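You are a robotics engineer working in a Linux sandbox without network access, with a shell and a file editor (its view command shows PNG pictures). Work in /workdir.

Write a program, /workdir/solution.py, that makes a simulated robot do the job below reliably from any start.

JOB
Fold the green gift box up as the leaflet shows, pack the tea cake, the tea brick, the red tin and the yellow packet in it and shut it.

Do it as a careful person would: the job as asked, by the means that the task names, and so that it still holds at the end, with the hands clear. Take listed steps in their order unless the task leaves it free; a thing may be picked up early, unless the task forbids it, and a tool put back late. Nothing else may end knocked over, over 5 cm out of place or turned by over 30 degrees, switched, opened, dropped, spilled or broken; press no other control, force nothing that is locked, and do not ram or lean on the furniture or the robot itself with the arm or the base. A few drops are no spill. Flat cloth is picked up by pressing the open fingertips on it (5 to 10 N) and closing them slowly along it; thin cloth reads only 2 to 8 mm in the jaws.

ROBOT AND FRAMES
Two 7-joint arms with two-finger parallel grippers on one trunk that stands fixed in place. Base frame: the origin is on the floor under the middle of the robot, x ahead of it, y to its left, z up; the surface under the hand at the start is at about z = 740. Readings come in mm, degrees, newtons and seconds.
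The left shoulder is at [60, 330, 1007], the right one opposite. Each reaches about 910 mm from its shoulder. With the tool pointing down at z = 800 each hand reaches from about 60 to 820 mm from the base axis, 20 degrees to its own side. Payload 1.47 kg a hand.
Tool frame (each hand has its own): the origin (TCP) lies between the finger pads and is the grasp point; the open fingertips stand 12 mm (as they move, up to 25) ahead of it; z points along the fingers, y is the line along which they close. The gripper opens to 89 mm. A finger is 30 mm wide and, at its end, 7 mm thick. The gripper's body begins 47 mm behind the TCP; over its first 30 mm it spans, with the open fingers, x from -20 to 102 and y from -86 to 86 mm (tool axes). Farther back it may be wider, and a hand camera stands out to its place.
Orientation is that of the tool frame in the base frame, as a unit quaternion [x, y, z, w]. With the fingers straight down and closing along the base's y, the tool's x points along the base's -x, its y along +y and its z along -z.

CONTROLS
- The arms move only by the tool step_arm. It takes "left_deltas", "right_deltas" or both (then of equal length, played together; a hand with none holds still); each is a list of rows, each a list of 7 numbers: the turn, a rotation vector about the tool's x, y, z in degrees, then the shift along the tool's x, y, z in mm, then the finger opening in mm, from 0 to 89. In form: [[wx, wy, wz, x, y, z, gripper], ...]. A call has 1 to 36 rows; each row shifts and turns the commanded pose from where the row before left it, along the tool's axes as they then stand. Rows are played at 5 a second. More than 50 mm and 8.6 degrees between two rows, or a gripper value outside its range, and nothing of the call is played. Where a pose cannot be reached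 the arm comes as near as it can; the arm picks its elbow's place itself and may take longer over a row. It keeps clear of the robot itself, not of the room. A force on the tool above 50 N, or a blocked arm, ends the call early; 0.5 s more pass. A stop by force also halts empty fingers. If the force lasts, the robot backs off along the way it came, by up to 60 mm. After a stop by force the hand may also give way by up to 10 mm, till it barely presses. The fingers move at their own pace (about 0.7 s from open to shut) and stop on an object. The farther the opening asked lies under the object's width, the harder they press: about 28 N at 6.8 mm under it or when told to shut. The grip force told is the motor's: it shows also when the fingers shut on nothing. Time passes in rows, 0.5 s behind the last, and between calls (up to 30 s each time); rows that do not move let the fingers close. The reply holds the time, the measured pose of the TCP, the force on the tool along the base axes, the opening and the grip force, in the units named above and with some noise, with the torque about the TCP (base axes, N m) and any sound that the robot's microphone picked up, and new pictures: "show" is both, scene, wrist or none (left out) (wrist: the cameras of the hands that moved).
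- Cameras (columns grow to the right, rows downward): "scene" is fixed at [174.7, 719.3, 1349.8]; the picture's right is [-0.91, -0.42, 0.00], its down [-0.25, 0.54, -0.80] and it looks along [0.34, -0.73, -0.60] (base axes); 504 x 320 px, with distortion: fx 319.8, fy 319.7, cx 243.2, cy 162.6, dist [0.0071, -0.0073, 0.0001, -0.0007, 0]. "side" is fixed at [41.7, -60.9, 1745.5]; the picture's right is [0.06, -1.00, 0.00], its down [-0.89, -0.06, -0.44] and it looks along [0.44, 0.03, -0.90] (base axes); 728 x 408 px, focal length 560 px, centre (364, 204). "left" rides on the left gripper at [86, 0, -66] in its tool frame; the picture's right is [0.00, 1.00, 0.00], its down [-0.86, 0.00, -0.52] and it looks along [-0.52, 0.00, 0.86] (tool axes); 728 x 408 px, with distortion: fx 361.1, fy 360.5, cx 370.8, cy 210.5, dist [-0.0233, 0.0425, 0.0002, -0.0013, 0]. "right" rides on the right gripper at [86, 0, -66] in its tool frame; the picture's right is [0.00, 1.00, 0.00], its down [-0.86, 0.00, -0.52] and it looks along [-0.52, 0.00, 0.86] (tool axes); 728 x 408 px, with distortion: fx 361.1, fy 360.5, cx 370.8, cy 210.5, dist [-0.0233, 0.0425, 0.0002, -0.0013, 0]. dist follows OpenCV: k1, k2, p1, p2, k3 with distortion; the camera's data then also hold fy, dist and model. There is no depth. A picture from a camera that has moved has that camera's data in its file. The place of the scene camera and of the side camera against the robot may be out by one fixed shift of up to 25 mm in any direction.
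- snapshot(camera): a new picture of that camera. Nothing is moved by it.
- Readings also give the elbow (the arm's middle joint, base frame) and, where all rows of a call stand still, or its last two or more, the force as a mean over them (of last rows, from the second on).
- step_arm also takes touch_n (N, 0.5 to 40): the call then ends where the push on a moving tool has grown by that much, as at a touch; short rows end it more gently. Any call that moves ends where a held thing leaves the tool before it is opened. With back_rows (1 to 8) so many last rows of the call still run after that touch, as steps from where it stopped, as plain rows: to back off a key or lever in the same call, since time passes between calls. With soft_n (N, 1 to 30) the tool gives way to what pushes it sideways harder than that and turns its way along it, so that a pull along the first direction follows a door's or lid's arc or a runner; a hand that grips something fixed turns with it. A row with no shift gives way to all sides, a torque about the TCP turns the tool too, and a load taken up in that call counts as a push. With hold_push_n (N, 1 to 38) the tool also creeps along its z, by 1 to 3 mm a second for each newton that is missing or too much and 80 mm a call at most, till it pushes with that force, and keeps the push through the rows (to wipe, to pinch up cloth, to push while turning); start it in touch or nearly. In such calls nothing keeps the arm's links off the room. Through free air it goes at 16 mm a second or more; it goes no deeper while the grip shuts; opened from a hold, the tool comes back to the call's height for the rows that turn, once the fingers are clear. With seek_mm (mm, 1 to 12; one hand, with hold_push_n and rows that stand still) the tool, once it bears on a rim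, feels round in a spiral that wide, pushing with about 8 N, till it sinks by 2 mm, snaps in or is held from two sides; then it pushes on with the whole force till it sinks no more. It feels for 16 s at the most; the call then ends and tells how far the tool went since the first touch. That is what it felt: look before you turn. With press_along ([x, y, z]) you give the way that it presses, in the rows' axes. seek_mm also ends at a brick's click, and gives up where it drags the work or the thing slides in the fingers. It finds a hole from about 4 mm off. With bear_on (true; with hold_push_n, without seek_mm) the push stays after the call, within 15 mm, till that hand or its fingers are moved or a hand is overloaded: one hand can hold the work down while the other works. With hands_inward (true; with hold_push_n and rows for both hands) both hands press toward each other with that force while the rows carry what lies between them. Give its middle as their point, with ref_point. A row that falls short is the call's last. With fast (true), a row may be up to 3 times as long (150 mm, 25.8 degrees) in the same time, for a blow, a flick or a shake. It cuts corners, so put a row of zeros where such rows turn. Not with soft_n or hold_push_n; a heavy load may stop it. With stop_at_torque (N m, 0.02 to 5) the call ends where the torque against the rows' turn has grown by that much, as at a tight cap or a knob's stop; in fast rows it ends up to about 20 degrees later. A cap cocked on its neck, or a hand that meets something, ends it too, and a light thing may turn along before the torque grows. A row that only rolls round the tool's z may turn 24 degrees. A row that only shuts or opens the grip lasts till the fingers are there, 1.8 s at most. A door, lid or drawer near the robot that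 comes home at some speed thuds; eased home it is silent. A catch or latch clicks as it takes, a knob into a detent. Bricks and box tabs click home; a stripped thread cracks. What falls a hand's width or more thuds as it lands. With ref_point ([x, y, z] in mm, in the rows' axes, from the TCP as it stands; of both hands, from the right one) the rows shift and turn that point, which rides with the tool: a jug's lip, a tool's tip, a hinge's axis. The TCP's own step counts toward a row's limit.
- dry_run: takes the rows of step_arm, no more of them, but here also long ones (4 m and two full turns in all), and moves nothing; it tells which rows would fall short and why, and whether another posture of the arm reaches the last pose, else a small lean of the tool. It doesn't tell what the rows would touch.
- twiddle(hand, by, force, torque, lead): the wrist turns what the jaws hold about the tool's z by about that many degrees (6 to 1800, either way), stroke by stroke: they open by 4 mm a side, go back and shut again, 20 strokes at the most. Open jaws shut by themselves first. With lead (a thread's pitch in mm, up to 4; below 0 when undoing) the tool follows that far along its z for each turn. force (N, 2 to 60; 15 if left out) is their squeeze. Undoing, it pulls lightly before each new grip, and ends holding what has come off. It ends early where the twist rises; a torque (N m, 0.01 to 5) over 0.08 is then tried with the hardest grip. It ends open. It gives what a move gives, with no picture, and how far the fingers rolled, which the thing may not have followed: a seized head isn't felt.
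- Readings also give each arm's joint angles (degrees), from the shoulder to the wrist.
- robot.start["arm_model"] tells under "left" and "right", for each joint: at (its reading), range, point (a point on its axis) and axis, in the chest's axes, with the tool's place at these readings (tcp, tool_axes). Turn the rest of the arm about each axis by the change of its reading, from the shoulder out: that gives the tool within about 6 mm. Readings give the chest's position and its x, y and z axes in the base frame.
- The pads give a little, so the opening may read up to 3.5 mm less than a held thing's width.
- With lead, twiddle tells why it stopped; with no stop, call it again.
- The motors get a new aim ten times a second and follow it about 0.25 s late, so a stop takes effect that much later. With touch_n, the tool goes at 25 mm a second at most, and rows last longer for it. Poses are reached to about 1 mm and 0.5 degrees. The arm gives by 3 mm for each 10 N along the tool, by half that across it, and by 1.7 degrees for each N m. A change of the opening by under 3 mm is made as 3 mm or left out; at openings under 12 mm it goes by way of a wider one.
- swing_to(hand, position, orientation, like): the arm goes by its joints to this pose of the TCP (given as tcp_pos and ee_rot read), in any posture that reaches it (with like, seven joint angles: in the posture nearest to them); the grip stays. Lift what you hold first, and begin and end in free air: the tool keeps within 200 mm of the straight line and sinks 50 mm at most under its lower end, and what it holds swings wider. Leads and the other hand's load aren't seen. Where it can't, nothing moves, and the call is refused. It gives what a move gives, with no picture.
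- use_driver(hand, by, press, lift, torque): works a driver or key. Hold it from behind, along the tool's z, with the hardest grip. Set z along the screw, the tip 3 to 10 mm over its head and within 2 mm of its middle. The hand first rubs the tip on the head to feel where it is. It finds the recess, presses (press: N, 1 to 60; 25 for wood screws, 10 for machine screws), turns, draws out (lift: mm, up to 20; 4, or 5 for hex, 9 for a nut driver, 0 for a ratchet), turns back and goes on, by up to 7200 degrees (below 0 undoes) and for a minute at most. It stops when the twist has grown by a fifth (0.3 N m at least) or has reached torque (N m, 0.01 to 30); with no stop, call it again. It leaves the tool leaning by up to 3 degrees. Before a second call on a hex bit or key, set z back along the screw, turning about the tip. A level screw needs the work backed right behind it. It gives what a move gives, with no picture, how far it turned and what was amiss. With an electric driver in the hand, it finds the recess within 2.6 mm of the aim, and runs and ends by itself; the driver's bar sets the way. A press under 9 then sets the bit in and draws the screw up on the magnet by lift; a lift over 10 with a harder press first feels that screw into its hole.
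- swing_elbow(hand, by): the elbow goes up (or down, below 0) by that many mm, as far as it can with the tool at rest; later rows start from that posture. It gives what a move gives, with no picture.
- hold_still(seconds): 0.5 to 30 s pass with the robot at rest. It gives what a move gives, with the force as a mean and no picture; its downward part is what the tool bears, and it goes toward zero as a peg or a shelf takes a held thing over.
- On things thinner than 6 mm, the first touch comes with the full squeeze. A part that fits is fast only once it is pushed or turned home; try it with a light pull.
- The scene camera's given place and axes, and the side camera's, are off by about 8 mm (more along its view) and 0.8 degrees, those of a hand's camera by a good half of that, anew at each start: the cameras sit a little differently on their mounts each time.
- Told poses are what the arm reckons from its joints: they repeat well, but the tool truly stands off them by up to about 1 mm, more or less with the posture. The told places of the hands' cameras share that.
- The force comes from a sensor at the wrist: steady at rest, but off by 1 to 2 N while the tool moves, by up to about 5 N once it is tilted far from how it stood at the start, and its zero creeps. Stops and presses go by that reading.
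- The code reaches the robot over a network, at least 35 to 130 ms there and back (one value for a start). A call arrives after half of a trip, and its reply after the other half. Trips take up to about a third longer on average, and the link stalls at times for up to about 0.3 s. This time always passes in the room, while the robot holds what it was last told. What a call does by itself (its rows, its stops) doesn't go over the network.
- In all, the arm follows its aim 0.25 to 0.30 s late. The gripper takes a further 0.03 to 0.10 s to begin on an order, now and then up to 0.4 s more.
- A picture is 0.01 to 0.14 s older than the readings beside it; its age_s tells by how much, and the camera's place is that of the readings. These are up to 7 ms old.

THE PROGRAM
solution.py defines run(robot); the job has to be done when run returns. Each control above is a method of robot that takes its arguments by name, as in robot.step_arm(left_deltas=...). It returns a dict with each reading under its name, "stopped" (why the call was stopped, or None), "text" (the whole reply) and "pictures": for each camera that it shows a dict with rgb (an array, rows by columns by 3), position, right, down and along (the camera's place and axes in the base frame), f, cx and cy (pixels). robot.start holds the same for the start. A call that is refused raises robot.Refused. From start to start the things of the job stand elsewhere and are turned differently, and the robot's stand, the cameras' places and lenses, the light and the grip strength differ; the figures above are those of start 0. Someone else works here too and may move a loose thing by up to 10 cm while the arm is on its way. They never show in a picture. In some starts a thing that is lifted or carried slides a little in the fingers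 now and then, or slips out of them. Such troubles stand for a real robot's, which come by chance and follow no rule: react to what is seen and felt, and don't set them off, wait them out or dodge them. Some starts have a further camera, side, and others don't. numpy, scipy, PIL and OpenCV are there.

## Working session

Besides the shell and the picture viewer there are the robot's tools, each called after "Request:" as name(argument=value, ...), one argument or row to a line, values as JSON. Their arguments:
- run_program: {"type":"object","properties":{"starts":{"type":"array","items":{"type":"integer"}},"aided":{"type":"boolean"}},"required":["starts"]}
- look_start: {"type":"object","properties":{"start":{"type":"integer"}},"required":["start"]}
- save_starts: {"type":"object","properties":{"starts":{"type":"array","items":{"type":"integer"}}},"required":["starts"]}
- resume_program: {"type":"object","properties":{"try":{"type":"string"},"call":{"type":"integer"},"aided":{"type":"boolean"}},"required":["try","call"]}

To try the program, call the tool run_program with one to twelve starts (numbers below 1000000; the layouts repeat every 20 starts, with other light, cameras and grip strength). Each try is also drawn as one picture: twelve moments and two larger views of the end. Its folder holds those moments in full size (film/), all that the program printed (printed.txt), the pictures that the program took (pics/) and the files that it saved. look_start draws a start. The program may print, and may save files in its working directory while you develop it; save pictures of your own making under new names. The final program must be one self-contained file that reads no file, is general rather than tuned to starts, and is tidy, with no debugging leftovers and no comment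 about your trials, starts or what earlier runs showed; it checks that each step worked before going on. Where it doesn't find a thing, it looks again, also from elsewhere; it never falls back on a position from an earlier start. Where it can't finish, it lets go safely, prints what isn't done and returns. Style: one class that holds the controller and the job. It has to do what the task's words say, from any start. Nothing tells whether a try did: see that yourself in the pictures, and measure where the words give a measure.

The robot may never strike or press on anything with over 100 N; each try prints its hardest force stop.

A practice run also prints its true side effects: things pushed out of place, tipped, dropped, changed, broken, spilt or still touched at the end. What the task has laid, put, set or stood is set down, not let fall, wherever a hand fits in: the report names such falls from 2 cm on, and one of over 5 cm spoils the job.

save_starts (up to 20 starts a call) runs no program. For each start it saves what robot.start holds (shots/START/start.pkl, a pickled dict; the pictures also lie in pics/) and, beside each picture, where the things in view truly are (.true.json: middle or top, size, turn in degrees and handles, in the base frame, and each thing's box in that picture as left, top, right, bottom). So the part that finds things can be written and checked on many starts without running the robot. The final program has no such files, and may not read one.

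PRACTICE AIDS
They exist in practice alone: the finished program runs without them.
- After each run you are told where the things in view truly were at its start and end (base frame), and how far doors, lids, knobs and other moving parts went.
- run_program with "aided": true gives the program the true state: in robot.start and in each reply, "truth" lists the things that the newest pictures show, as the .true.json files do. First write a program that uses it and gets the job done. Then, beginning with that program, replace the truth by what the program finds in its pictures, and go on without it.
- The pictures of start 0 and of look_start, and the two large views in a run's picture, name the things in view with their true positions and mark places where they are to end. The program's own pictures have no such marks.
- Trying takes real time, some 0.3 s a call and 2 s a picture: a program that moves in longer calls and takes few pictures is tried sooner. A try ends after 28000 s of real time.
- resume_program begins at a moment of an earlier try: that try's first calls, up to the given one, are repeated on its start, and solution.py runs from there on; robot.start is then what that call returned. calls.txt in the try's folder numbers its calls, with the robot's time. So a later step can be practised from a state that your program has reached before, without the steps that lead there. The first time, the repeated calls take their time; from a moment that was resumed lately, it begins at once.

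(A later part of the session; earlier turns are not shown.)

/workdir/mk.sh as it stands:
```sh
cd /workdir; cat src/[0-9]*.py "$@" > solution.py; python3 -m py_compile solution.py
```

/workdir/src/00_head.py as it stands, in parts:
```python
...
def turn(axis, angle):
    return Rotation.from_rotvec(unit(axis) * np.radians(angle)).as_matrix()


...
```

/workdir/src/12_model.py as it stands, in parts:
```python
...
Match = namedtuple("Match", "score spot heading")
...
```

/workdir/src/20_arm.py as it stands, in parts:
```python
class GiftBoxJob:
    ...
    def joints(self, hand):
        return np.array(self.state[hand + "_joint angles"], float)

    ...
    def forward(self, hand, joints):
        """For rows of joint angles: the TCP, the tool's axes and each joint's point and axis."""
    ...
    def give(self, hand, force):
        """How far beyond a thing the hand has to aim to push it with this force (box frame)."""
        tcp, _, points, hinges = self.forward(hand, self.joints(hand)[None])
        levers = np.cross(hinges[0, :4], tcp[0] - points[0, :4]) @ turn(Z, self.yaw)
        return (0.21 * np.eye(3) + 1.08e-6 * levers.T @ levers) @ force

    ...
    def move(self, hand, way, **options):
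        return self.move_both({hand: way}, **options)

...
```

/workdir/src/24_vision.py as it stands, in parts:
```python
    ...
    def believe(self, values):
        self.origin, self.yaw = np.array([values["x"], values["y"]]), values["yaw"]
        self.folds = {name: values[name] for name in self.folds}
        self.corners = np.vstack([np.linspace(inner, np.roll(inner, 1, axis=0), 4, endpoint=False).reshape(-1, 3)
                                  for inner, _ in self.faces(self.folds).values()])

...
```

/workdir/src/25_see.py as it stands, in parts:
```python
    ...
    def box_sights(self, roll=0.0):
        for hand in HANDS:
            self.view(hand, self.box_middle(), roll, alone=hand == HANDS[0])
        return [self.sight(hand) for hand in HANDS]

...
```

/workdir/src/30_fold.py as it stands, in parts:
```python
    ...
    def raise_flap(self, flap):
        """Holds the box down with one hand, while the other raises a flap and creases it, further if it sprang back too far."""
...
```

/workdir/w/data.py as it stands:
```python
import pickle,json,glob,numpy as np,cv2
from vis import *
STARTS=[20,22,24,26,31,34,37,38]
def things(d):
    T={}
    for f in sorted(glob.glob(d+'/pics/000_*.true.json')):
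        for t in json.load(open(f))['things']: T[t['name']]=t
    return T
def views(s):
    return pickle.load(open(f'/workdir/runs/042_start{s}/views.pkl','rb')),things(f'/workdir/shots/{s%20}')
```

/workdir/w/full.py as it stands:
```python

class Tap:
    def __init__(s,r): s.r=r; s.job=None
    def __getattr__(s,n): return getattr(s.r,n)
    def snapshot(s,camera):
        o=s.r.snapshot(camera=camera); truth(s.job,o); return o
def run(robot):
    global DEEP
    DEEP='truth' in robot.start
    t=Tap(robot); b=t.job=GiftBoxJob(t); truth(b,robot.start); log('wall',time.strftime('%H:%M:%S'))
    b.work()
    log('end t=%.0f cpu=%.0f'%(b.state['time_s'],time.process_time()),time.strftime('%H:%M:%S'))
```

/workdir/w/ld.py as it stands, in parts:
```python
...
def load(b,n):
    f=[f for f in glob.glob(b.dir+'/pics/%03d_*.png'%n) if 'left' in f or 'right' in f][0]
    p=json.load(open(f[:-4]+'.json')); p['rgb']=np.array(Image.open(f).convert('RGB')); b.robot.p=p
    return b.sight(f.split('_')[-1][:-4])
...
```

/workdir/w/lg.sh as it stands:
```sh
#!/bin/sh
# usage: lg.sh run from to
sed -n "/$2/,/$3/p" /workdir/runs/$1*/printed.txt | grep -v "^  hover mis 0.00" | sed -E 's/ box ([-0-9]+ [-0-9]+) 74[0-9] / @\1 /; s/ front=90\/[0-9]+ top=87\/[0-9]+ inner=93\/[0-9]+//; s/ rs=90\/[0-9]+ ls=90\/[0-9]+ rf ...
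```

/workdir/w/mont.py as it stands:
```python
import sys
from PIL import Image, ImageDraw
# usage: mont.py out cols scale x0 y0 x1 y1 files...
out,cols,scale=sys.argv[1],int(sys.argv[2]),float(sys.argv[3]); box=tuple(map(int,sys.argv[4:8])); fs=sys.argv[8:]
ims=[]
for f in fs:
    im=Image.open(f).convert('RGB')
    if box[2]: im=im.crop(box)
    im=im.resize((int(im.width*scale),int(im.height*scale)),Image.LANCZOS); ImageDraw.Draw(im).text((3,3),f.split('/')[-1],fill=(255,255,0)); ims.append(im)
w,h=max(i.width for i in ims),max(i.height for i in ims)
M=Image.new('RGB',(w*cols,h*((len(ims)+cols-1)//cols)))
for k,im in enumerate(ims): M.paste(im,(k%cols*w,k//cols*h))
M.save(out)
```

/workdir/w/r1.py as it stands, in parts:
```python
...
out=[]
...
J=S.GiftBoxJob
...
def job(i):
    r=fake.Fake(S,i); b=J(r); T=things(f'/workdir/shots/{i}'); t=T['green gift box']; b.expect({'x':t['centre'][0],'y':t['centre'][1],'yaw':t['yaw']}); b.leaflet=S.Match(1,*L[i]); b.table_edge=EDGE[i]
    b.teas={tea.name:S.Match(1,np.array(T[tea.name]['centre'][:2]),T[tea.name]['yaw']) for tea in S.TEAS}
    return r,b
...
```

```bash
cd /workdir; w/lg.sh 062_start42 "== raise the right wing" "end t" | head -70; w/lg.sh 062_start48 "== raise the right wing" "end t" | head -50
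```

```text
== raise the right wing t=488 cpu=81
pair 22 ('right', 21, 22, 47, 1, 1, 0)
 press r [-13.3 174.3 8.8] F[-7.7 2.8 36.3] g64.3 @429 -11 -21 0
 preload l [ 95.6 242.6 1.5] F[ 9.6 -0.5 5.9] g49.3 @429 -12 -21 0
 preload l [ 95.1 242.5 1.3] F[14.6 0. 3.8] g49.9 @429 -12 -21 0
 first l [ 80.1 244.7 30.2] F[13. 2.9 5.7] g53.8 rw=41 @430 -12 -20 0
 laden [13.1 2.8 5.6] [-0.3 -0.2 0. ]
 second l [ 49. 241. 21.2] F[ 3.7 -1.7 2.3] g17.6 rw=141 @430 -12 -20 0
 look mis 0.002 vs truth 0.7 -0.6 0.1 vs last 2.8 -1.4 1.0 rbe=92/92 lbe=91/91 rw=83/141
== raise the left wing t=574 cpu=91
pair 19 ('right', 22, 22, 31, 2, 0, 0)
CUT [] stopped in row 4 (right hand): the arm was blocked
 press r [ 11. 175.7 6.1] F[-0.9 -0.2 2.9] g60.5 @432 -12 -20 0
CUT [' as the arm can: row 9 (row 9: joint 2, 7 at its end (1 is at the shoulder); short by 10.0 mm and 4.0 degrees)'] None
Trouble while trying to raise the left wing: the left hand was stopped on its way.
 look mis 0.002 vs truth 0.8 -0.2 0.1 vs last 1.1 1.4 0.1 rbe=92/92 lbe=90/91 rw=83/84 lw=-4/1
== raise the left wing t=620 cpu=104
pair 19 ('right', 22, 22, 31, 2, 0, 0)
CUT [] stopped in row 4 (right hand): the arm was blocked
 press r [ 12.6 175.9 5.8] F[-1. -1.3 5. ] g60.8 @433 -11 -20 0
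 preload l [-88.7 243.9 4.7] F[-1. 0.5 2.6] g46.7 @434 -12 -21 0
 preload l [-85.3 243.6 5. ] F[-1.5 0.5 3. ] g46.7 @434 -12 -21 0
 preload l [-81.7 243.3 5. ] F[-2. 0.6 3.5] g46.7 @434 -12 -21 0
 first l [-65.6 244. 33.6] F[-0.1 0.2 0. ] g50.6 lw=0 @434 -12 -21 0
 laden [0. 0.2 0. ] [-0. 0.1 0.1]
 preload l [-90. 243.9 4.3] F[-1. 0.1 2.1] g46.7 @434 -12 -21 0
 preload l [-85.3 244.4 5. ] F[-1.7 0.1 2.9] g46.7 @434 -12 -21 0
 preload l [-82. 244.1 4.9] F[-2.4 0.2 4.1] g47.4 @434 -12 -21 0
 first l [-65.9 244. 33.6] F[0. 0.5 0.1] g50.6 lw=0 @434 -12 -21 0
 laden [-0. 0.3 0.1] [-0.1 0.2 0.2]
 preload l [-89.1 244.2 4.7] F[-0.8 0.5 3.7] g46.7 @434 -12 -21 0
 preload l [-86.1 244.1 4.7] F[-3. 0.5 4.9] g47.4 @434 -12 -22 0
 preload l [-82.3 244.4 4.9] F[-3. -0.1 5.1] g47.4 @434 -12 -22 0
 first l [-65.9 243.8 33.7] F[-0.2 0.2 0. ] g50.6 lw=0 @434 -12 -22 0
 laden [-0. 0.3 0. ] [-0.1 0.3 0.1]
Trouble while trying to raise the left wing: the left wing slips off the finger.
 look mis 0.002 vs truth 1.0 -0.7 -0.4 vs last 1.2 -0.6 -1.5 rbe=92/92 lbe=90/91 rw=82/84 lw=-3/0
== raise the left wing t=721 cpu=116
pair 19 ('right', 21, 22, 31, 2, 0, 0)
CUT [] stopped in row 4 (right hand): the arm was blocked
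 press r [ 12.3 176. 6.3] F[-1. -1.3 5.3] g60.2 @435 -11 -21 0
CUT ['s the arm can: row 10 (row 10: joint 2, 7 at its end (1 is at the shoulder); short by 17.0 mm and 7.0 degrees)'] None
Trouble while trying to raise the left wing: the left hand was stopped on its way.
 look mis 0.002 vs truth 0.1 -0.6 -0.3 vs last 0.1 1.1 0.1 rbe=92/92 lbe=91/91 rw=83/84 lw=-3/0
== raise the left wing t=769 cpu=129
pair 19 ('right', 21, 22, 31, 2, 0, 0)
CUT [] stopped in row 4 (right hand): the arm was blocked
 press r [ 11. 175.4 5.8] F[-1.2 -1.1 4.7] g61.1 @435 -10 -21 0
 preload l [-89.1 243.9 4.6] F[-2.1 0.4 3.4] g47.4 @435 -11 -23 0
 preload l [-85.7 244.3 4.9] F[-2.5 0.1 4.2] g47.4 @435 -11 -23 0
 preload l [-81. 243.8 4.9] F[-1.9 0.2 3.3] g47.4 @435 -11 -23 0
 first l [-66.3 244. 33.4] F[0.1 0. 0. ] g50.9 lw=0 @434 -11 -23 0
 laden [0.3 0.1 0. ] [0.2 0.1 0.1]
 preload l [-89.5 244. 4.5] F[-1.7 -0.5 2.8] g47.4 @434 -11 -23 0
 preload l [-85.9 243.9 4.7] F[-2.6 -0.4 4.5] g47.7 @434 -11 -23 0
 preload l [-81.9 244.4 4.6] F[-2.7 -0.1 4.6] g47.7 @434 -11 -23 0
 first l [-65.4 244.3 33.4] F[0. 0.2 0.1] g50.9 lw=0 @434 -11 -23 0
 laden [0.1 0.1 0. ] [ 0.2 -0. 0.1]
 preload l [-89.2 244.2 4.8] F[-1.6 0.8 2.7] g47.4 @434 -11 -23 0
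 preload l [-85. 244.2 4.8] F[-2.1 -0.4 3.9] g47.4 @434 -11 -23 0
 preload l [-81.3 244.4 4.7] F[-2.5 0.4 4.1] g47.4 @434 -11 -23 0
 first l [-65.4 245.3 32.7] F[-0.1 0.2 -0.2] g50.9 lw=0 @434 -11 -23 0
 laden [ 0. 0.2 -0.2] [ 0.3 0.1 -0.1]
Trouble while trying to raise the left wing: the left wing slips off the finger.
 look mis 0.002 vs truth 0.7 -0.5 0.2 vs last 0.7 0.1 -1.6 rbe=92/92 lbe=91/91 rw=83/84 lw=-4/0
== raise the left wing t=870 cpu=144
pair 18 ('right', 20, 22, 47, 2, 1, 0)
 press r [ 11.6 175.5 7.8] F[ 6.9 -0.6 37.7] g66.6 @434 -11 -23 0
 preload l [-96.8 243.1 1.7] F[-12.1 1.4 1.6] g49.3 @434 -11 -23 0
 preload l [-96.5 243.1 1.4] F[-14.2 1.8 2.8] g49.6 @434 -11 -23 0
== raise the right wing t=596 cpu=96
pair 21 ('left', 21, 22, 47, 1, 1, 0)
arrived left [-1.8 -1.6 -0.2]
CUT [] stopped in row 14 (left hand): the arm was blocked
 no press l [-13.2 175.8 10.9] F[ 0.5 -1.9 5.3] g60.3 @514 -31 -157 0
Trouble while trying to raise the right wing: the box is not under the hand as it should be.
 look mis 0.002 vs truth -0.3 0.6 0.3 vs last 0.7 -1.4 -0.0 rbe=93/93 lbe=92/92
== raise the right wing t=628 cpu=103
pair 21 ('left', 20, 22, 47, 1, 1, 0)
CUT [] stopped in row 14 (left hand): the arm was blocked
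 no press l [-12.5 176.1 11. ] F[-0. -1.5 4.3] g60.0 @515 -32 -157 0
Trouble while trying to raise the right wing: the box is not under the hand as it should be.
 look mis 0.002 vs truth -1.3 1.0 0.3 vs last 0.0 -0.6 -0.0 rbe=93/93 lbe=92/92
== raise the right wing t=665 cpu=111
pair 21 ('left', 21, 22, 47, 1, 1, 0)
swing refused it found no way there; nothing moved
posture left [ 138.2 -123.3 -108.5 -5.1 -100. 25.2 -310.3]
 press l [-11.6 175.6 7.4] F[-8.9 1.1 36.8] g66.0 @514 -33 -157 0
 preload r [ 96.4 243.1 1.9] F[12.7 1. 3.7] g49.2 @514 -33 -157 0
 preload r [ 96.2 243.2 1.7] F[14.4 2.2 4.7] g49.5 @514 -33 -157 0
 first r [ 75.8 240.9 33. ] F[-0.1 0.2 0. ] g51.3 rw=0 @514 -33 -157 0
 laden [-0.1 0.2 0. ] [-0.1 -0.1 0. ]
 preload r [ 95.9 243.2 2. ] F[11.5 1.5 2.5] g49.2 @514 -33 -157 0
 preload r [ 95.6 243.1 1.8] F[14.4 2.5 3. ] g50.1 @514 -33 -157 0
 preload r [ 95.1 243.5 1.4] F[17.9 1.6 6. ] g50.7 @514 -33 -157 0
 first r [ 81.2 243.9 32.2] F[14.6 1.6 7.1] g53.1 rw=43 @513 -33 -156 0
 laden [14.3 1.7 7.2] [-0. -0.3 0.3]
Traceback (most recent call last):
 File "solution.py", line 1531, in run
 b.work()
 ~~~~~~^^
 File "solution.py", line 1488, in work
 self.insist(steps[0])
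 ~~~~~~~~~~~^^^^^^^^^^
 File "solution.py", line 1467, in insist
 step.action()
 ~~~~~~~~~~~^^
 File "solution.py", line 1439, in with_room
 action()
 ~~~~~~^^
 File "solution.py", line 1082, in raise_flap
 self.move(hand, [self.at_edge(flap, *bend[0][:4], 10 * flap.out + up * Z) for up in (45, 0)[angle < 14:]], step=10)
 ~~~~~~~^^^^^^^^^^^^^
TypeError: slice indices must be integers or None or have an __index__ method
```

```bash
cd /workdir; cat w/fake.py w/r1.py; cat w/ld.py; grep -n "blocked" runs/*/printed.txt | cut -c1-160 | head -30
```

```text
import numpy as np,pickle,json,sys
from scipy.spatial.transform import Rotation
class Fake:
    class Refused(Exception): pass
    def __init__(s,S,start):
        s.S=S; s.start=pickle.load(open(f'/workdir/shots/{start}/start.pkl','rb'))
        s.start['truth']=json.load(open(f'/workdir/shots/{start}/pics/000_side.true.json'))['things']
        s.k=S.GiftBoxJob(s); s.q={h:s.k.joints(h) for h in S.HANDS}; s.g={h:89. for h in S.HANDS}; s.t=0; s.log=[]; s.text=''
        s.cmd={h:s.k.measured(h) for h in S.HANDS}; s.issues=[]; s.watch=None
    def reply(s):
        o=dict(s.start); o['text']=s.text; o['stopped']=None; o['time_s']=s.t
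        for h in s.q:
            t,a,_,_=s.k.forward(h,s.q[h][None]); o[h+'_tcp_pos']=t[0].tolist(); o[h+'_ee_rot']=Rotation.from_matrix(a[0]).as_quat().tolist()
            o[h+'_joint angles']=s.q[h].tolist(); o[h+'_gripper_width']=s.g[h]
        return o
    def note(s,kind):
        if s.watch: s.watch(s,kind)
    def step_arm(s,left_deltas=None,right_deltas=None,**k):
        D={h:d for h,d in (('left',left_deltas),('right',right_deltas)) if d}
        for i in range(len(next(iter(D.values())))):
            for h,d in D.items():
                r=np.array(d[i]); p,a=s.cmd[h]; s.cmd[h]=p+a@r[3:6],a@Rotation.from_rotvec(r[:3],degrees=True).as_matrix(); s.g[h]=r[6]
                q,miss=s.k.solve(h,s.q[h][None],*s.cmd[h],4); s.q[h]=q[0]
                lo,hi=s.k.chain[h]['range'].T
                if miss[0]>2 or (q[0]<lo).any() or (q[0]>hi).any(): s.issues.append(('reach',h,round(float(miss[0])),q[0].round()))
            s.t+=.2; s.note('row')
        s.t+=.6
        return s.reply()
    def swing_to(s,hand,position,orientation,like):
        s.cmd[hand]=np.array(position),Rotation.from_quat(orientation).as_matrix()
        q,miss=s.k.solve(hand,np.array(like)[None],*s.cmd[hand],6)
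        q0=s.q[hand]
        for u in np.linspace(0,1,10)[1:]: s.q[hand]=q0+(q[0]-q0)*u; s.note('swing')
        s.t+=3; return s.reply()
    def hold_still(s,seconds): s.t+=seconds; return s.reply()
    def snapshot(s,camera): o=s.reply(); o['pictures']={camera:{}}; return o
import sys; sys.path.insert(0,'/workdir')
import solution as S, fake, time, pickle, numpy as np
from data import things
L=pickle.load(open('leaflets.pkl','rb'))
EDGE=dict(zip(range(20),[225,368,265,260,362,372,225,257,305,345,310,358,300,225,275,346,286,225,298,262]))
out=[]
def log(*a,**k):
    if a[0].startswith('pair'): out.append(a[0][5:]+('(%d,%d,%d;%d%d%d)'%a[1][1:] if a[1] else ''))
    elif a[0]=='plan': out.append('p'+a[2]) if int(a[2])<18 else 0
    elif a[0]=='slide': out.append(str(a[1]).replace(' ',''))
J=S.GiftBoxJob
S.log=log; J.rep=lambda *a:0; S.print=lambda *a,**k:0; J.confirm=lambda *a:0; J.sight=lambda *a:0
import itertools; cnt=itertools.count()
def frc(s,h):
    s._n=getattr(s,"_n",0)+1; return 16*getattr(s,"_out",S.Z*0)+(s._n%3)*2*S.Z
J.force=frc
def press(s,hand,down,force):
    s.move(hand,[down._replace(tip=down.tip+8*S.Z)],step=25); s.move(hand,[down._replace(tip=down.tip+l) for l in (3*S.Z,s.give(hand,force))],step=4)
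J.press=press
clamp=J.clamp
def cl(s,h):
    w=J.width; J.width=lambda *a:8
    try: clamp(s,h)
    finally: J.width=w
J.clamp=cl
pry=J.pry
def p2(s,hand,flap,lift):
    s._out=flap.out
    try: return pry(s,hand,flap,lift)
    finally: s._out=S.Z*0
J.pry=p2
J.spotted=lambda s,tea,*a: s.known[tea.name]
carry=J.carry
def c2(s,tea,*a):
    s.known=dict(s.teas); w=J.width; J.width=lambda *a: tea.width-1
    if a[-1][0] is None: out.append(tea.name[-4:]+'>%.0f'%np.linalg.norm(s.to_base(a[0])[:2]-s.teas[tea.name].spot))
    try: carry(s,tea,*a)
    finally: J.width=w
J.carry=c2
def job(i):
    r=fake.Fake(S,i); b=J(r); T=things(f'/workdir/shots/{i}'); t=T['green gift box']; b.expect({'x':t['centre'][0],'y':t['centre'][1],'yaw':t['yaw']}); b.leaflet=S.Match(1,*L[i]); b.table_edge=EDGE[i]
    b.teas={tea.name:S.Match(1,np.array(T[tea.name]['centre'][:2]),T[tea.name]['yaw']) for tea in S.TEAS}
    return r,b
def check(name,r,b):
    steps=[('room',b.make_room),('sides',lambda:[b.raise_flap(f) for f in S.SIDES]),('be',lambda:b.fold_ears(1)),('fe',lambda:b.fold_ears(-1)),('front',b.fold_front),
      ('wings',lambda:[b.raise_flap(f) for f in S.WINGS]),('tuck',lambda:b.raise_flap(S.TUCK)),
      ('pack',lambda:[b.pack(tea) for tea in S.TEAS]),('lift',b.lift_lid),('shut',b.shut)]
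    line=[]; t0=time.time()
    for n,f in steps:
        out.clear(); r.issues.clear()
        b.box_sights()
        try: f()
        except S.Failure as e: out.append('FAIL')
        o=[x for x in out if not (x[:2].isdigit() and int(x[:2])>=15)]
        if o or r.issues: line.append(n+' '+' '.join(o)+('!%d'%len(r.issues) if r.issues else ''))
    print(name,' | '.join(line),'%.0fs/%.0f'%(time.time()-t0,r.t),flush=True)
if __name__=='__main__':
    for i in map(int,sys.argv[1:]): check(i,*job(i))
import sys; sys.path.insert(0,'/workdir')
import solution as S, json, glob, pickle, re, ast, numpy as np, time
from PIL import Image
np.set_printoptions(precision=1,suppress=True,linewidth=220)
class R:
    def __init__(s,st): s.start=pickle.load(open(f'/workdir/shots/{st%20}/start.pkl','rb'))
    def snapshot(s,camera): return {'pictures':{camera:s.p}}
def job(run,mounts=None):
    d=glob.glob(f'/workdir/runs/{run}*')[0]; st=int(d.split('start')[1]); b=S.GiftBoxJob(R(st)); b.dir=d
    def covered(sight,hand):
        m=np.zeros(sight.rgb.shape[:2],np.uint8)
        if hand==sight.hand:
            A=np.array([[0,1,0],[-.86,0,-.52],[-.52,0,.86]]); g=b.offgap
            for s_ in(-1,1):
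                for *p,r in((0,s_*(g/2+3),5,17),(0,s_*(g/2+8),-22,18)):
                    q=A@(np.array(p)-[86,0,-66]); S.cv2.circle(m,np.round(b.pixels(sight,q)).astype(int).tolist(),int(1.3*r*sight.lens[0,0]/q[2]),1,-1)
        return m>0
    b.covered=covered; b.offgap=89
    m=re.search(r'^survey (\S+) (\S+) .*(\{.*\})',open(d+'/printed.txt').read(),re.M)
    if m: b.table=float(m[1]); b.mounts=eval(m[3],{'array':np.array})
    else: b.table,b.mounts=mounts
    fs=[f for f in sorted(glob.glob(d+'/pics/*.png')) if '000_' not in f]
    for h in S.HANDS: load(b,int([f for f in fs if h in f][0].split('/')[-1].split('_')[0]))
    return b
def load(b,n):
    f=[f for f in glob.glob(b.dir+'/pics/%03d_*.png'%n) if 'left' in f or 'right' in f][0]
    p=json.load(open(f[:-4]+'.json')); p['rgb']=np.array(Image.open(f).convert('RGB')); b.robot.p=p
    return b.sight(f.split('_')[-1][:-4])
def short(v): return ' '.join(f"{''.join(w[0] for w in n.split()) if ' ' in n else n}={x:.1f}" for n,x in v.items() if abs(x)>.5)
def things(st):
    T={}
    for f in sorted(glob.glob(f'/workdir/shots/{st%20}/pics/000_*.true.json')):
        for t in json.load(open(f))['things']: T[t['name']]=t
    return T
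runs/062_start42/printed.txt:82:CUT [] stopped in row 4 (right hand): the arm was blocked; the commanded pose is now the measured one
runs/062_start42/printed.txt:90:CUT [] stopped in row 4 (right hand): the arm was blocked; the commanded pose is now the measured one
runs/062_start42/printed.txt:113:CUT [] stopped in row 4 (right hand): the arm was blocked; the commanded pose is now the measured one
runs/062_start42/printed.txt:121:CUT [] stopped in row 4 (right hand): the arm was blocked; the commanded pose is now the measured one
runs/062_start48/printed.txt:94:CUT [] stopped in row 14 (left hand): the arm was blocked; the commanded pose is now the measured one
runs/062_start48/printed.txt:101:CUT [] stopped in row 14 (left hand): the arm was blocked; the commanded pose is now the measured one
```

```bash
cd /workdir; sh mk.sh w/full.py; cd w; cat > g1.py <<'EOF'
from r1 import *
np.set_printoptions(precision=0,suppress=True,linewidth=200)
def press(s,hand,down,force):
    s.move(hand,[down._replace(tip=down.tip+8*S.Z)],step=25); g=s.give(hand,force)
    tcp,_,pts,hg=s.forward(hand,s.joints(hand)[None]); tq=np.cross(hg[0],tcp[0]-pts[0])@(S.turn(S.Z,s.yaw)@force)/1000
    if np.linalg.norm(force)>30: print('   ',hand,down.tip,'give',g,round(np.linalg.norm(g)),'tq',tq,'q',s.joints(hand))
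    s.move(hand,[down._replace(tip=down.tip+l) for l in (3*S.Z,g)],step=4)
J.press=press
for run,t in (('062_start42',574),('062_start48',596),('062_start43',494),('062_start45',600)):
    import glob
    fs=glob.glob(f'/workdir/runs/{run}/state_*.pkl'); f=min(fs,key=lambda f:abs(float(f[-10:-4])-t)); d=pickle.load(open(f,'rb'))
    r,b=job(int(run[-2:])%20); b.believe(d['belief']); b.leaflet=S.Match(*d['leaflet']); b.teas={k:S.Match(*v) for k,v in d['teas'].items()}
    print(run); 
    for f in S.WINGS+[S.TUCK]:
        if b.folds[f.name]>60: continue
        b.box_sights(); out.clear(); b.raise_flap(f); print(out)
EOF
python3 g1.py
```

```text
062_start42
    right [ 16. 175.   7.] give [-15. -10. -34.] 38 tq [ 5. 25.  4. 18.  0.  6.  0.] q [ 44.  40.   2.  98.  10.  29. 147.]
['19(21,22,31;200)']
    right [  0. 166.  10.] give [ -7.  -7. -28.] 30 tq [ 2. 22. -1. 12.  0.  4.  0.] q [ 34.  36.  15. 113.  35.   6. 120.]
['25(22,23,39;010)']
062_start48
    left [-16. 175.  10.] give [ 16. -10. -40.] 45 tq [ 6. 29.  2. 20. -0.  7. -0.] q [ 36.  51.   8.  84.  21.  19. 135.]
['21(21,22,47;110)']
    left [ 16. 175.  10.] give [ -5. -15. -37.] 40 tq [-6. 26. -8. 16.  0.  4. -0.] q [ 38.  49.   8.  89.  20.  16. 137.]
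['17(20,22,47;210)']
    left [  0. 166.  10.] give [  8.  -8. -35.] 37 tq [ 2. 25. -0. 15.  0.  5. -0.] q [ 36.  49.   9.  89.  22.  17. 135.]
['25(22,24,39;010)']
062_start43
    right [-33. 219.  10.] give [  9.   2. -17.] 19 tq [  1. -12. -12.   9.  -2.   1.   0.] q [ 143.  -59. -115.  100.  -37.   84.   44.]
['26(23,24,40;010)']
    left [ 33. 219.  10.] give [ -1. -13. -28.] 31 tq [-5. 22. -2. 13.  1.  2. -0.] q [ 69.  37.  -7. 103. -44.  32. -83.]
['27(24,24,37;010)']
    left [  0. 166.  10.] give [ 11.  -3. -27.] 29 tq [ 4. 21.  1. 12. -0.  3. -0.] q [ 37.  33.  11. 113.  50.  20.  89.]
['25(22,25,39;010)']
062_start45
    left [-16. 175.   7.] give [ 17.  -5. -33.] 37 tq [ 3. 25.  2. 18. -1.  6. -0.] q [ 35.  38.   2.  99.  19.  35. 110.]
['22(22,22,31;100)']
    left [ 33. 219.  10.] give [  2. -12. -27.] 30 tq [-4. 21. -1. 13.  0.  3. -0.] q [ 59.  34. -10. 110. -48.  23. -88.]
['26(24,24,28;010)']
    left [  0. 166.  10.] give [ 13.  -0. -27.] 30 tq [ 4. 21.  2. 13. -1.  2. -0.] q [ 28.  34.   8. 110.  47.  29.  81.]
['25(22,25,39;010)']
```

```bash
cd /workdir; grep -l "lid=9[0-9]\|lid=8[5-9]" runs/*/printed.txt; for r in $(grep -l "lid=9[0-9]\|lid=8[5-9]" runs/*/printed.txt | head -3); do echo "--- $r"; grep -n "lid=[5-9][0-9]" $r | cut -c1-260 | tail -14; done
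```

```text
runs/056_start40/printed.txt
--- runs/056_start40/printed.txt
14:  push r [-0.8 -9.6 94.9] F[-0.5  0.4  1.7] g36.3 back=90 lid=64 tuck=85 box 456 86 741 178 0
15:  tuck r [ -1.4 -19.9  70.7] F[0.4 1.3 1.5] g36.3 l [ -0.  -86.   50.8] F[ 2.3 -3.2 21.3] g37.1 lid=81 tuck=98 box 456 86 741 178 0
16:  press r [ -1.3 -21.2  55.3] F[-0.2  0.3  1.9] g36.3 lid=91 tuck=90 box 456 86 741 178 0
```

```bash
cd /workdir; grep -c "" runs/0[2-5]*/printed.txt | tail -40 | tr '\n' ' '; grep -il "'lid'\|lid=" runs/*/printed.txt | tr '\n' ' '; echo; tail -5 runs/055_start40/printed.txt | cut -c1-300; cat runs/056_start40/printed.txt | tail -4 | cut -c1-400; ls runs/056_start40 runs/056_start40/film
```

```text
runs/028_start0/printed.txt:27 runs/029_start0/printed.txt:36 runs/030_start0/printed.txt:23 runs/031_start0/printed.txt:24 runs/032_start0/printed.txt:21 runs/033_start0/printed.txt:25 runs/034_start0/printed.txt:16 runs/035_start0/printed.txt:24 runs/036_start0/printed.txt:16 runs/037_start0/printed.txt:12 runs/038_start0/printed.txt:16 runs/039_start0/printed.txt:37 runs/040_start0/printed.txt:11 runs/041_start0/printed.txt:36 runs/042_start20/printed.txt:10 runs/042_start22/printed.txt:10 runs/042_start24/printed.txt:8 runs/042_start26/printed.txt:8 runs/042_start31/printed.txt:8 runs/042_start34/printed.txt:9 runs/042_start37/printed.txt:9 runs/042_start38/printed.txt:8 runs/043_start44/printed.txt:156 runs/044_start40/printed.txt:111 runs/045_start40/printed.txt:99 runs/046_start40/printed.txt:19 runs/047_start40/printed.txt:18 runs/048_start40/printed.txt:19 runs/049_start40/printed.txt:14 runs/050_start40/printed.txt:27 runs/051_start40/printed.txt:15 runs/052_start40/printed.txt:17 runs/053_start40/printed.txt:15 runs/054_start40/printed.txt:22 runs/055_start40/printed.txt:127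 runs/056_start40/printed.txt:18 runs/057_start41/printed.txt:169 runs/057_start46/printed.txt:181 runs/058_start46/printed.txt:39 runs/059_start46/printed.txt:28 runs/040_start0/printed.txt runs/041_start0/printed.txt runs/055_start40/printed.txt runs/056_start40/printed.txt runs/062_start43/printed.txt runs/062_start45/printed.txt 
  hover mis 0.008 vs truth -0.5 -202.3 -3.0 vs last 5.6 -31.1 -3.5
Trouble: the box has moved.
  look mis 0.005 vs truth -6.4 -171.7 0.7 vs last -0.3 -0.5 0.2 front=9/89 top=5/86 inner=-5/93 back=63/17 lid=130/-0 tuck=115/85 rs=87/90 ls=110/89 rfe=-0/90 lfe=106/90 rbe=17/94 lbe=9/90 rw=89/87 lw=39/86
FAILED could not shut the lid
end t=1171 cpu=182
  tuck r [ -1.4 -19.9  70.7] F[0.4 1.3 1.5] g36.3 l [ -0.  -86.   50.8] F[ 2.3 -3.2 21.3] g37.1 lid=81 tuck=98 box 456 86 741 178 0
  press r [ -1.3 -21.2  55.3] F[-0.2  0.3  1.9] g36.3 lid=91 tuck=90 box 456 86 741 178 0
  look mis 0.007 vs truth 1.0 0.9 -0.4 vs last 0.1 -0.5 -0.1 front=90/89 top=87/87 inner=93/92 back=91/90 lid=111/91 tuck=88/89 rs=90/90 ls=90/89 rfe=90/90 lfe=90/90 rbe=95/94 lbe=91/90 rw=92/88 lw=88/88
end t=1100 cpu=24
runs/056_start40:
calls.txt
film
film.png
pics
printed.txt
solution.py
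state_1027.4.pkl
state_1100.4.pkl

runs/056_start40/film:
00_402s.png
01_454s.png
02_526s.png
03_584s.png
04_657s.png
05_739s.png
06_824s.png
07_918s.png
08_1001s.png
09_1062s.png
10_1067s.png
11_1101s.png
```

```bash
cd /workdir; cat runs/040_start0/printed.txt | cut -c1-330; cat runs/041_start0/printed.txt | cut -c1-300 | tail -32
```

```text
SEE  FLAP=81.9 FW=89.5 IW=99.4 LS=88.7 LW=84.6 RS=88.7 RW=80.4 WT=79.6 box=(440.0, 83.0, 741.0, -176.0, 0)
pair 29 ('left', 23, 24, 82, (4, 0))
pinch r [  0.2 284.3  20. ] F[0.2 1.6 0.3] g2.8 l [-45.2 -78.4  32.5] F[ 0.4 -1.1  0.2] g9.6 LID=0 FLAP=82 RW=80 LW=85 LBE=82 box 440 83 741 -176 0
lift r [  0.7 173.4 178.2] F[0.2 1.3 0. ] g2.8 l [-44.6 -78.1  32.8] F[ 0.2 -1.   0.7] g9.6 LID=42 FLAP=59 RW=80 LW=85 LBE=82 box 440 83 742 -176 0 heard: click, click
free r [  0.7 235.  162.8] F[0.1 0.3 0.2] g40.0 l [-44.4 -78.1  32.4] F[-0.1  0.2 -0.1] g9.6 LID=18 FLAP=72 RW=80 LW=85 LBE=82 box 440 83 741 -176 0
push r [  0.5 272.5  50.6] F[0.2 0.1 0.2] g0.0 l [-44.4 -78.   32.4] F[ 0.2 -0.  -0.1] g9.6 LID=18 FLAP=72 RW=80 LW=85 LBE=82 box 440 83 741 -176 0
push r [  0.8 252.1  92.4] F[ 0.1  0.9 -0.2] g0.0 l [-44.4 -78.2  32.4] F[ 0.2 -0.6  0.2] g9.6 LID=26 FLAP=72 RW=80 LW=85 box 440 83 741 -176 0
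push r [  0.4 208.4 139. ] F[-0.2  0.7  0.4] g0.0 l [-44.4 -78.2  32.4] F[ 1.  -1.4  1.2] g9.6 LID=38 FLAP=72 RW=80 LW=85 LBE=82 box 440 83 742 -176 0
push r [  0.6 150.8 167.9] F[ 0.1  0.8 -0.3] g0.0 l [-44.4 -78.1  32.4] F[ 0.3 -0.6 -0.1] g9.6 LID=54 FLAP=72 RW=80 LW=84 LBE=82 box 440 83 742 -176 0
push r [  1.2  89.5 181.4] F[ 0.1 -0.   0.1] g0.0 l [-44.3 -78.   32.4] F[ 0.4 -0.5 -0.1] g9.6 LID=20 LW=84 RBE=82 LBE=82 box 440 83 741 -176 0
push r [  0.6  31.1 172.6] F[-0.5  0.3 -0.2] g0.0 l [-44.4 -78.   32.4] F[ 0.2 -0.   0.1] g9.6 BW=6 LID=20 RBE=82 LBE=82 box 440 83 741 -176 0
open l [ 55.4 101.4  75.5] F[-0.2  0.1 -0.3] g0.0 RBE=97 box 440 83 742 -176 0
over l [-61.8  50.8  21.1] F[0.9 0.6 0. ] g0.0 LBE=164 box 440 83 742 -176 0
open l [-55.8 101.2  75.9] F[-0.2  0.1 -0.1] g0.0 LBE=97 box 440 83 742 -176 0
SEE  FLAP=81.9 FW=89.5 IW=99.4 LS=88.7 LW=84.6 RS=88.7 RW=80.4 WT=79.6 box=(440.0, 83.0, 742.0, -176.0, 0)
pair 31 ('left', 25, 24, 107, (0, 1))
pinch r [-82.8 213.   19.1] F[-1.   0.8  0.1] g3.2 l [  1.  -85.5  48. ] F[ 1.6 -0.6 17.6] g36.8 BW=-0 LID=0 FLAP=82 LW=90 LBE=97 box 441 83 742 -176 0
lift r [-82.9 134.1 124.9] F[-0.2  2.6  0.8] g3.2 l [  0.8 -86.4  47.7] F[ 1.7 -1.2 17.9] g37.2 BW=55 LID=4 FLAP=82 LW=90 LBE=97 box 441 83 742 -176 1
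free r [-83.2 188.9 137.9] F[ 0.4 -0.3 -0.2] g30.0 l [  0.7 -86.4  47.7] F[ 1.1 -1.5 17.1] g36.8 LID=-1 FLAP=82 LW=85 RBE=97 LBE=97 box 441 84 741 -176 0
plan right 24 False 0
posture right [ 11.6  -0.2 -11.4   0.1  -0.2  -0.3   0.3]
push r [ -0.2 270.9  59.4] F[0.1 1.6 0.3] g36.0 LID=1 FLAP=82 RW=80 LW=85 RBE=97 box 442 85 741 -175 0
push r [ -0.6 237.4 108.6] F[0.1 0.7 0.2] g36.0 LID=4 FLAP=82 RW=80 LW=85 RBE=97 box 442 85 742 -175 0
push r [ -0.3 194.6 142.2] F[-0.1  0.7 -0.5] g36.0 BW=50 LID=8 FLAP=82 RW=80 LW=85 box 442 85 742 -175 1
push r [ -0.3 137.5 160.1] F[ 0.2  0.8 -0.1] g36.0 BW=68 LID=10 FLAP=82 RW=80 LW=85 box 442 85 742 -175 0
push r [ -0.8  83.7 157.2] F[-0.1  0.5  0.3] g36.0 BW=87 LID=10 FLAP=82 RW=80 LW=85 box 442 85 742 -175 0
push r [ -0.5  48.4 144.3] F[-1.1  1.5  0.8] g36.0 BW=91 LID=23 FLAP=82 RW=80 LW=85 box 442 85 742 -175 0
push r [ -0.3  22.7 129.6] F[0.7 1.8 0.6] g36.0 BW=91 LID=38 FLAP=82 RW=80 LW=85 box 442 85 742 -175 0
push r [ -0.5   3.2 113.1] F[-0.3  1.9  0.5] g36.0 BW=91 LID=51 FLAP=82 RW=86 LW=86 RBE=97 box 442 85 742 -175 0
push r [-0.1 -9.4 95.4] F[-0.1  1.8  1.3] g36.0 BW=91 LID=63 FLAP=82 RW=87 LW=87 box 442 85 741 -175 0
tuck r [ -0.4 -10.2  94.2] F[2.2 3.9 4.4] g36.4 l [  0.2 -86.7  48.6] F[ 1.5 -3.9 17.3] g37.2 BW=91 LID=64 FLAP=87 RW=87 LW=87 box 442 85 741 -175 0
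tuck r [ -0.9 -12.9  88.7] F[-1.   2.3  2.4] g36.0 l [  0.2 -86.8  50. ] F[ 0.2 -5.1 17.3] g37.2 BW=91 LID=68 FLAP=99 RW=87 LW=87 box 442 85 741 -175 0
tuck r [ -0.3 -15.1  83.4] F[-1.   2.3  2.4] g36.0 l [  0.1 -86.8  50. ] F[ 0.9 -6.3 18.9] g37.6 BW=91 LID=72 FLAP=102 RW=87 LW=87 box 442 85 741 -176 0
tuck r [ -0.1 -17.4  77.1] F[0.7 1.7 1.6] g36.0 l [  0.  -86.7  49.9] F[ 0.5 -6.1 18.7] g37.6 BW=91 LID=76 FLAP=102 RW=87 LW=87 box 442 85 741 -176 0
tuck r [ -0.7 -18.2  74.5] F[2.  3.5 7. ] g36.4 l [  0.1 -86.7  49.8] F[ 0.5 -6.3 18.7] g37.6 BW=91 LID=78 FLAP=102 RW=87 LW=87 box 442 85 741 -176 0
off r [ -0.2 -19.   71. ] F[-0.3  0.2  1. ] g36.0 BW=91 LID=80 FLAP=96 RW=87 LW=87 box 442 85 741 -176 0
press r [ -0.7 -20.3  65. ] F[-0.2 -0.4  1.3] g36.0 BW=91 LID=84 FLAP=95 RW=88 LW=88 box 442 85 741 -176 0
press r [ -0.4 -21.3  58.6] F[-0.3  0.8  0.7] g36.0 BW=91 LID=89 FLAP=92 RW=88 LW=88 box 442 86 741 -176 0
press r [ -0.4 -21.4  56.9] F[0.3 1.3 3.3] g36.0 BW=91 LID=90 FLAP=91 RW=88 LW=88 box 442 86 741 -176 0
held r [ -0.4 -21.4  55.6] F[-0.1  0.4  1.3] g36.0 BW=91 LID=91 FLAP=90 RW=88 LW=88 box 442 86 741 -176 0
free r [ -0.7 -20.9  94.6] F[-0.1  0.3 -0.5] g36.0 BW=91 LID=91 FLAP=90 RW=88 LW=88 box 442 86 741 -176 0
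SEE  FLAP=89.7 FW=89.4 IW=92.0 LID=90.7 LS=89.4 LW=87.7 RS=89.4 RW=87.7 WT=87.1 box=(442.0, 86.0, 741.0, -176.0, 0)
SEE  FLAP=89.7 FW=89.4 IW=92.0 LID=90.7 LS=89.4 LW=87.7 RS=89.4 RW=87.7 WT=87.1 box=(442.0, 86.0, 741.0, -176.0, 0)
```

View /workdir/runs/056_start40/film.png

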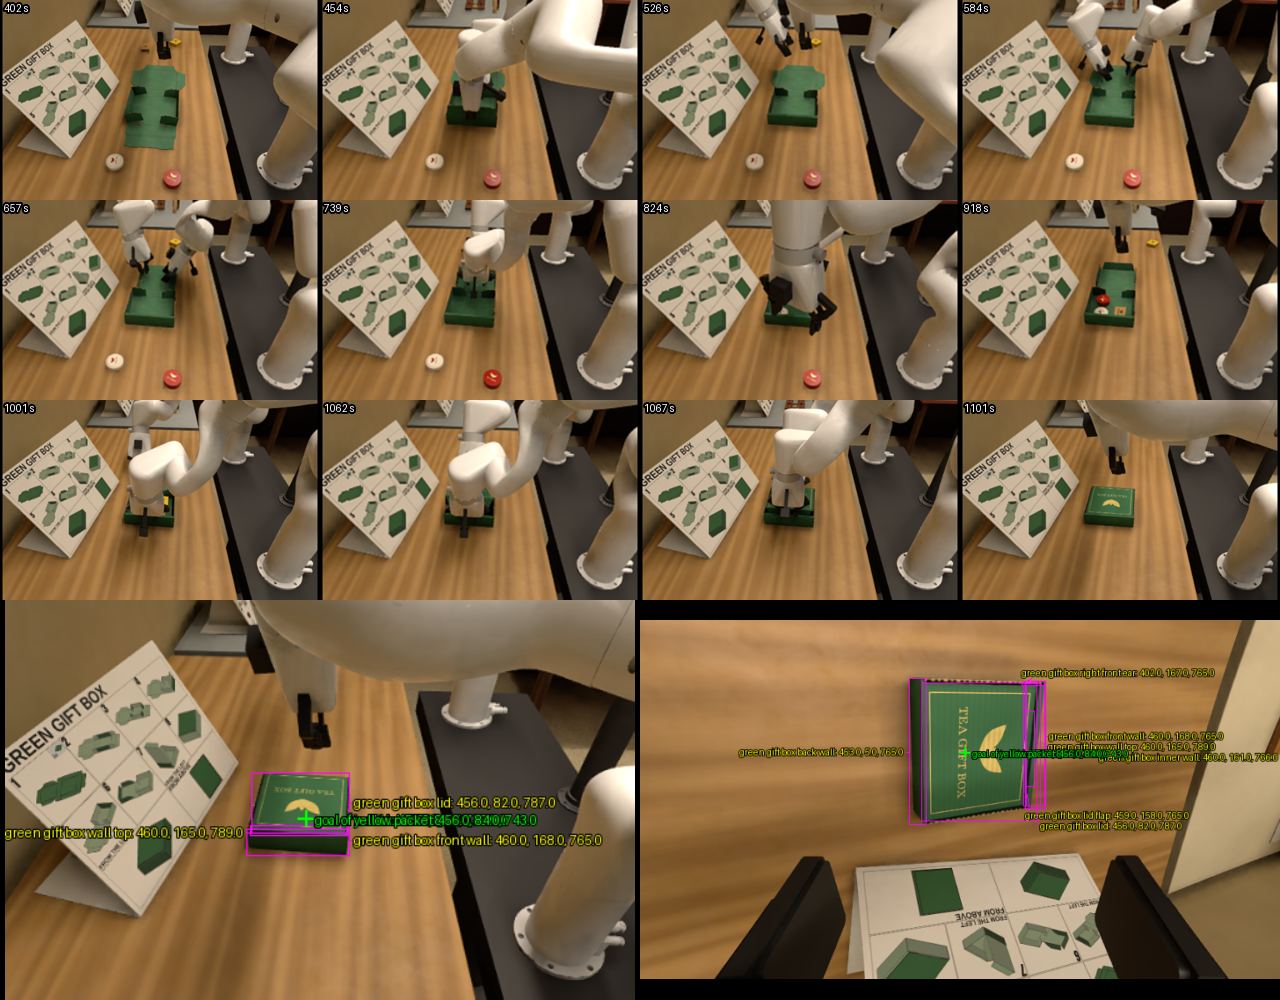

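```bash
cd /workdir; sed -n 78,92p runs/062_start42/printed.txt | cut -c1-220; awk '$2>572 && $2<645' runs/062_start42/calls.txt | tr '\n' ';'; ls runs/062_start42/film; head -5 runs/062_start42/calls.txt
```

```text
  look mis 0.002 vs truth 0.7 -0.6 0.1 vs last 2.8 -1.4 1.0 front=90/89 top=87/90 inner=93/89 rs=90/90 ls=90/90 rfe=90/90 lfe=90/90 rbe=92/92 lbe=91/91 rw=83/141
== raise the left wing t=574 cpu=91
pair 19 ('right', 22, 22, 31, 2, 0, 0)
  hover mis 0.003 vs truth -0.8 -1.6 0.1 vs last -1.5 -1.0 0.0
CUT [] stopped in row 4 (right hand): the arm was blocked; the commanded pose is now the measured one
  press r [ 11.  175.7   6.1] F[-0.9 -0.2  2.9] g60.5 box 432 -12 741 -20 0
CUT [' as the arm can: row 9 (row 9: joint 2, 7 at its end (1 is at the shoulder); short by 10.0 mm and 4.0 degrees)'] None
Trouble while trying to raise the left wing: the left hand was stopped on its way.
  look mis 0.002 vs truth 0.8 -0.2 0.1 vs last 1.1 1.4 0.1 front=90/89 top=87/90 inner=93/89 rs=90/90 ls=90/90 rfe=90/90 lfe=90/90 rbe=92/92 lbe=90/91 rw=83/84 lw=-4/1
== raise the left wing t=620 cpu=104
pair 19 ('right', 22, 22, 31, 2, 0, 0)
  hover mis 0.008 vs truth 0.7 -1.6 0.7 vs last -0.1 -1.4 0.6
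CUT [] stopped in row 4 (right hand): the arm was blocked; the commanded pose is now the measured one
  press r [ 12.6 175.9   5.8] F[-1.  -1.3  5. ] g60.8 box 433 -11 741 -20 0
  hover mis 0.002 vs truth -0.1 -0.4 0.2 vs last 0.1 0.8 0.1
249 572.7 s swing_to;250 574.1 s step_arm;251 574.1 s snapshot;252 574.2 s snapshot;253 591.1 s swing_to;254 592.2 s swing_to;255 593.8 s step_arm;256 593.8 s snapshot;257 595.3 s step_arm;258 598.5 s step_arm;259 601.0 s step_arm;260 601.7 s swing_to;261 604.2 s step_arm;262 605.7 s step_arm;263 607.8 s swing_to;264 609.2 s step_arm;265 610.4 s step_arm;266 612.5 s swing_to;267 618.5 s swing_to;268 620.0 s step_arm;269 620.0 s snapshot;270 620.1 s snapshot;271 638.1 s swing_to;272 639.2 s swing_to;273 640.8 s step_arm;274 640.9 s snapshot;275 642.4 s step_arm;00_0s.png
01_26s.png
02_81s.png
03_108s.png
04_142s.png
05_184s.png
06_275s.png
07_349s.png
08_433s.png
09_548s.png
10_788s.png
11_919s.png
1 1.8 s swing_to
2 3.1 s step_arm
3 5.1 s swing_to
4 6.5 s step_arm
5 6.5 s snapshot
```

```bash
cd /workdir; grep -c "swing refused" runs/0[4-6]*/printed.txt | grep -v ":0"; grep -h -B2 -A2 "swing refused" runs/0[4-6]*/printed.txt | cut -c1-150; grep -h "^posture" runs/05[5-9]*/printed.txt runs/06*/printed.txt | cut -c1-100; cat w/ed.py; awk '$2>660 && $2<700' runs/062_start48/calls.txt | tr '\n' ';'
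```

```text
runs/062_start48/printed.txt:1
== raise the right wing t=665 cpu=111
pair 21 ('left', 21, 22, 47, 1, 1, 0)
swing refused it found no way there; nothing moved
posture left [ 138.2 -123.3 -108.5   -5.1 -100.    25.2 -310.3]
  hover mis 0.000 vs truth -3.9 2.9 0.3 vs last -2.6 1.9 0.0
posture right [ 13.7  -0.1 -14.    0.2   0.4   0.1  -0.3]
posture left [ 12.6  -0.  -12.8   0.1   0.1   0.   -0.2]
posture left [ 11.4  -0.2 -11.4   0.3  -0.1  -0.2  -0. ]
posture left [ 13.8   0.2 -14.2   0.2   2.5   0.5  -1.6]
posture left [ 138.2 -123.3 -108.5   -5.1 -100.    25.2 -310.3]
def edit(p,*pairs):
    p='/workdir/src/'+p; s=open(p).read()
    for a,b in pairs:
        if isinstance(a,tuple): i=s.index(a[0]); a=s[i:s.index(a[1],i) if a[1] else None]
        assert s.count(a)==1,(s.count(a),a)
        s=s.replace(a,b)
    open(p,'w').write(s)
297 660.6 s step_arm;298 663.2 s swing_to;299 664.6 s step_arm;300 664.6 s snapshot;301 664.7 s snapshot;302 674.9 s step_arm;303 676.5 s step_arm;304 676.5 s snapshot;305 678.0 s step_arm;306 681.0 s step_arm;307 682.3 s step_arm;308 687.3 s swing_to;309 688.9 s step_arm;310 688.9 s snapshot;311 690.8 s step_arm;312 691.8 s step_arm;313 693.3 s step_arm;314 694.5 s step_arm;315 697.6 s step_arm;316 697.7 s snapshot;317 698.6 s step_arm;
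```

```bash
cd /workdir; awk '$2>768 && $2<812' runs/062_start42/calls.txt | tr '\n' ';'; ls runs/062_start42/pics | awk -F_ '$1>355 && $1<420' | grep png | tr '\n' ' '; python3 w/mont.py w/o.png 2 1 0 0 0 0 runs/062_start42/film/09* runs/062_start42/film/10*
```

```text
339 769.3 s step_arm;340 769.3 s snapshot;341 769.5 s snapshot;342 788.2 s swing_to;343 789.3 s swing_to;344 790.9 s step_arm;345 791.0 s snapshot;346 792.5 s step_arm;347 795.7 s step_arm;348 798.1 s step_arm;349 804.1 s swing_to;350 805.7 s step_arm;351 805.8 s snapshot;352 807.6 s step_arm;353 809.0 s step_arm;354 810.0 s step_arm;355 811.6 s step_arm;366_left.png 367_right.png 371_right.png 385_left.png 386_right.png 391_right.png 397_left.png 405_side.png 416_side.png 
```

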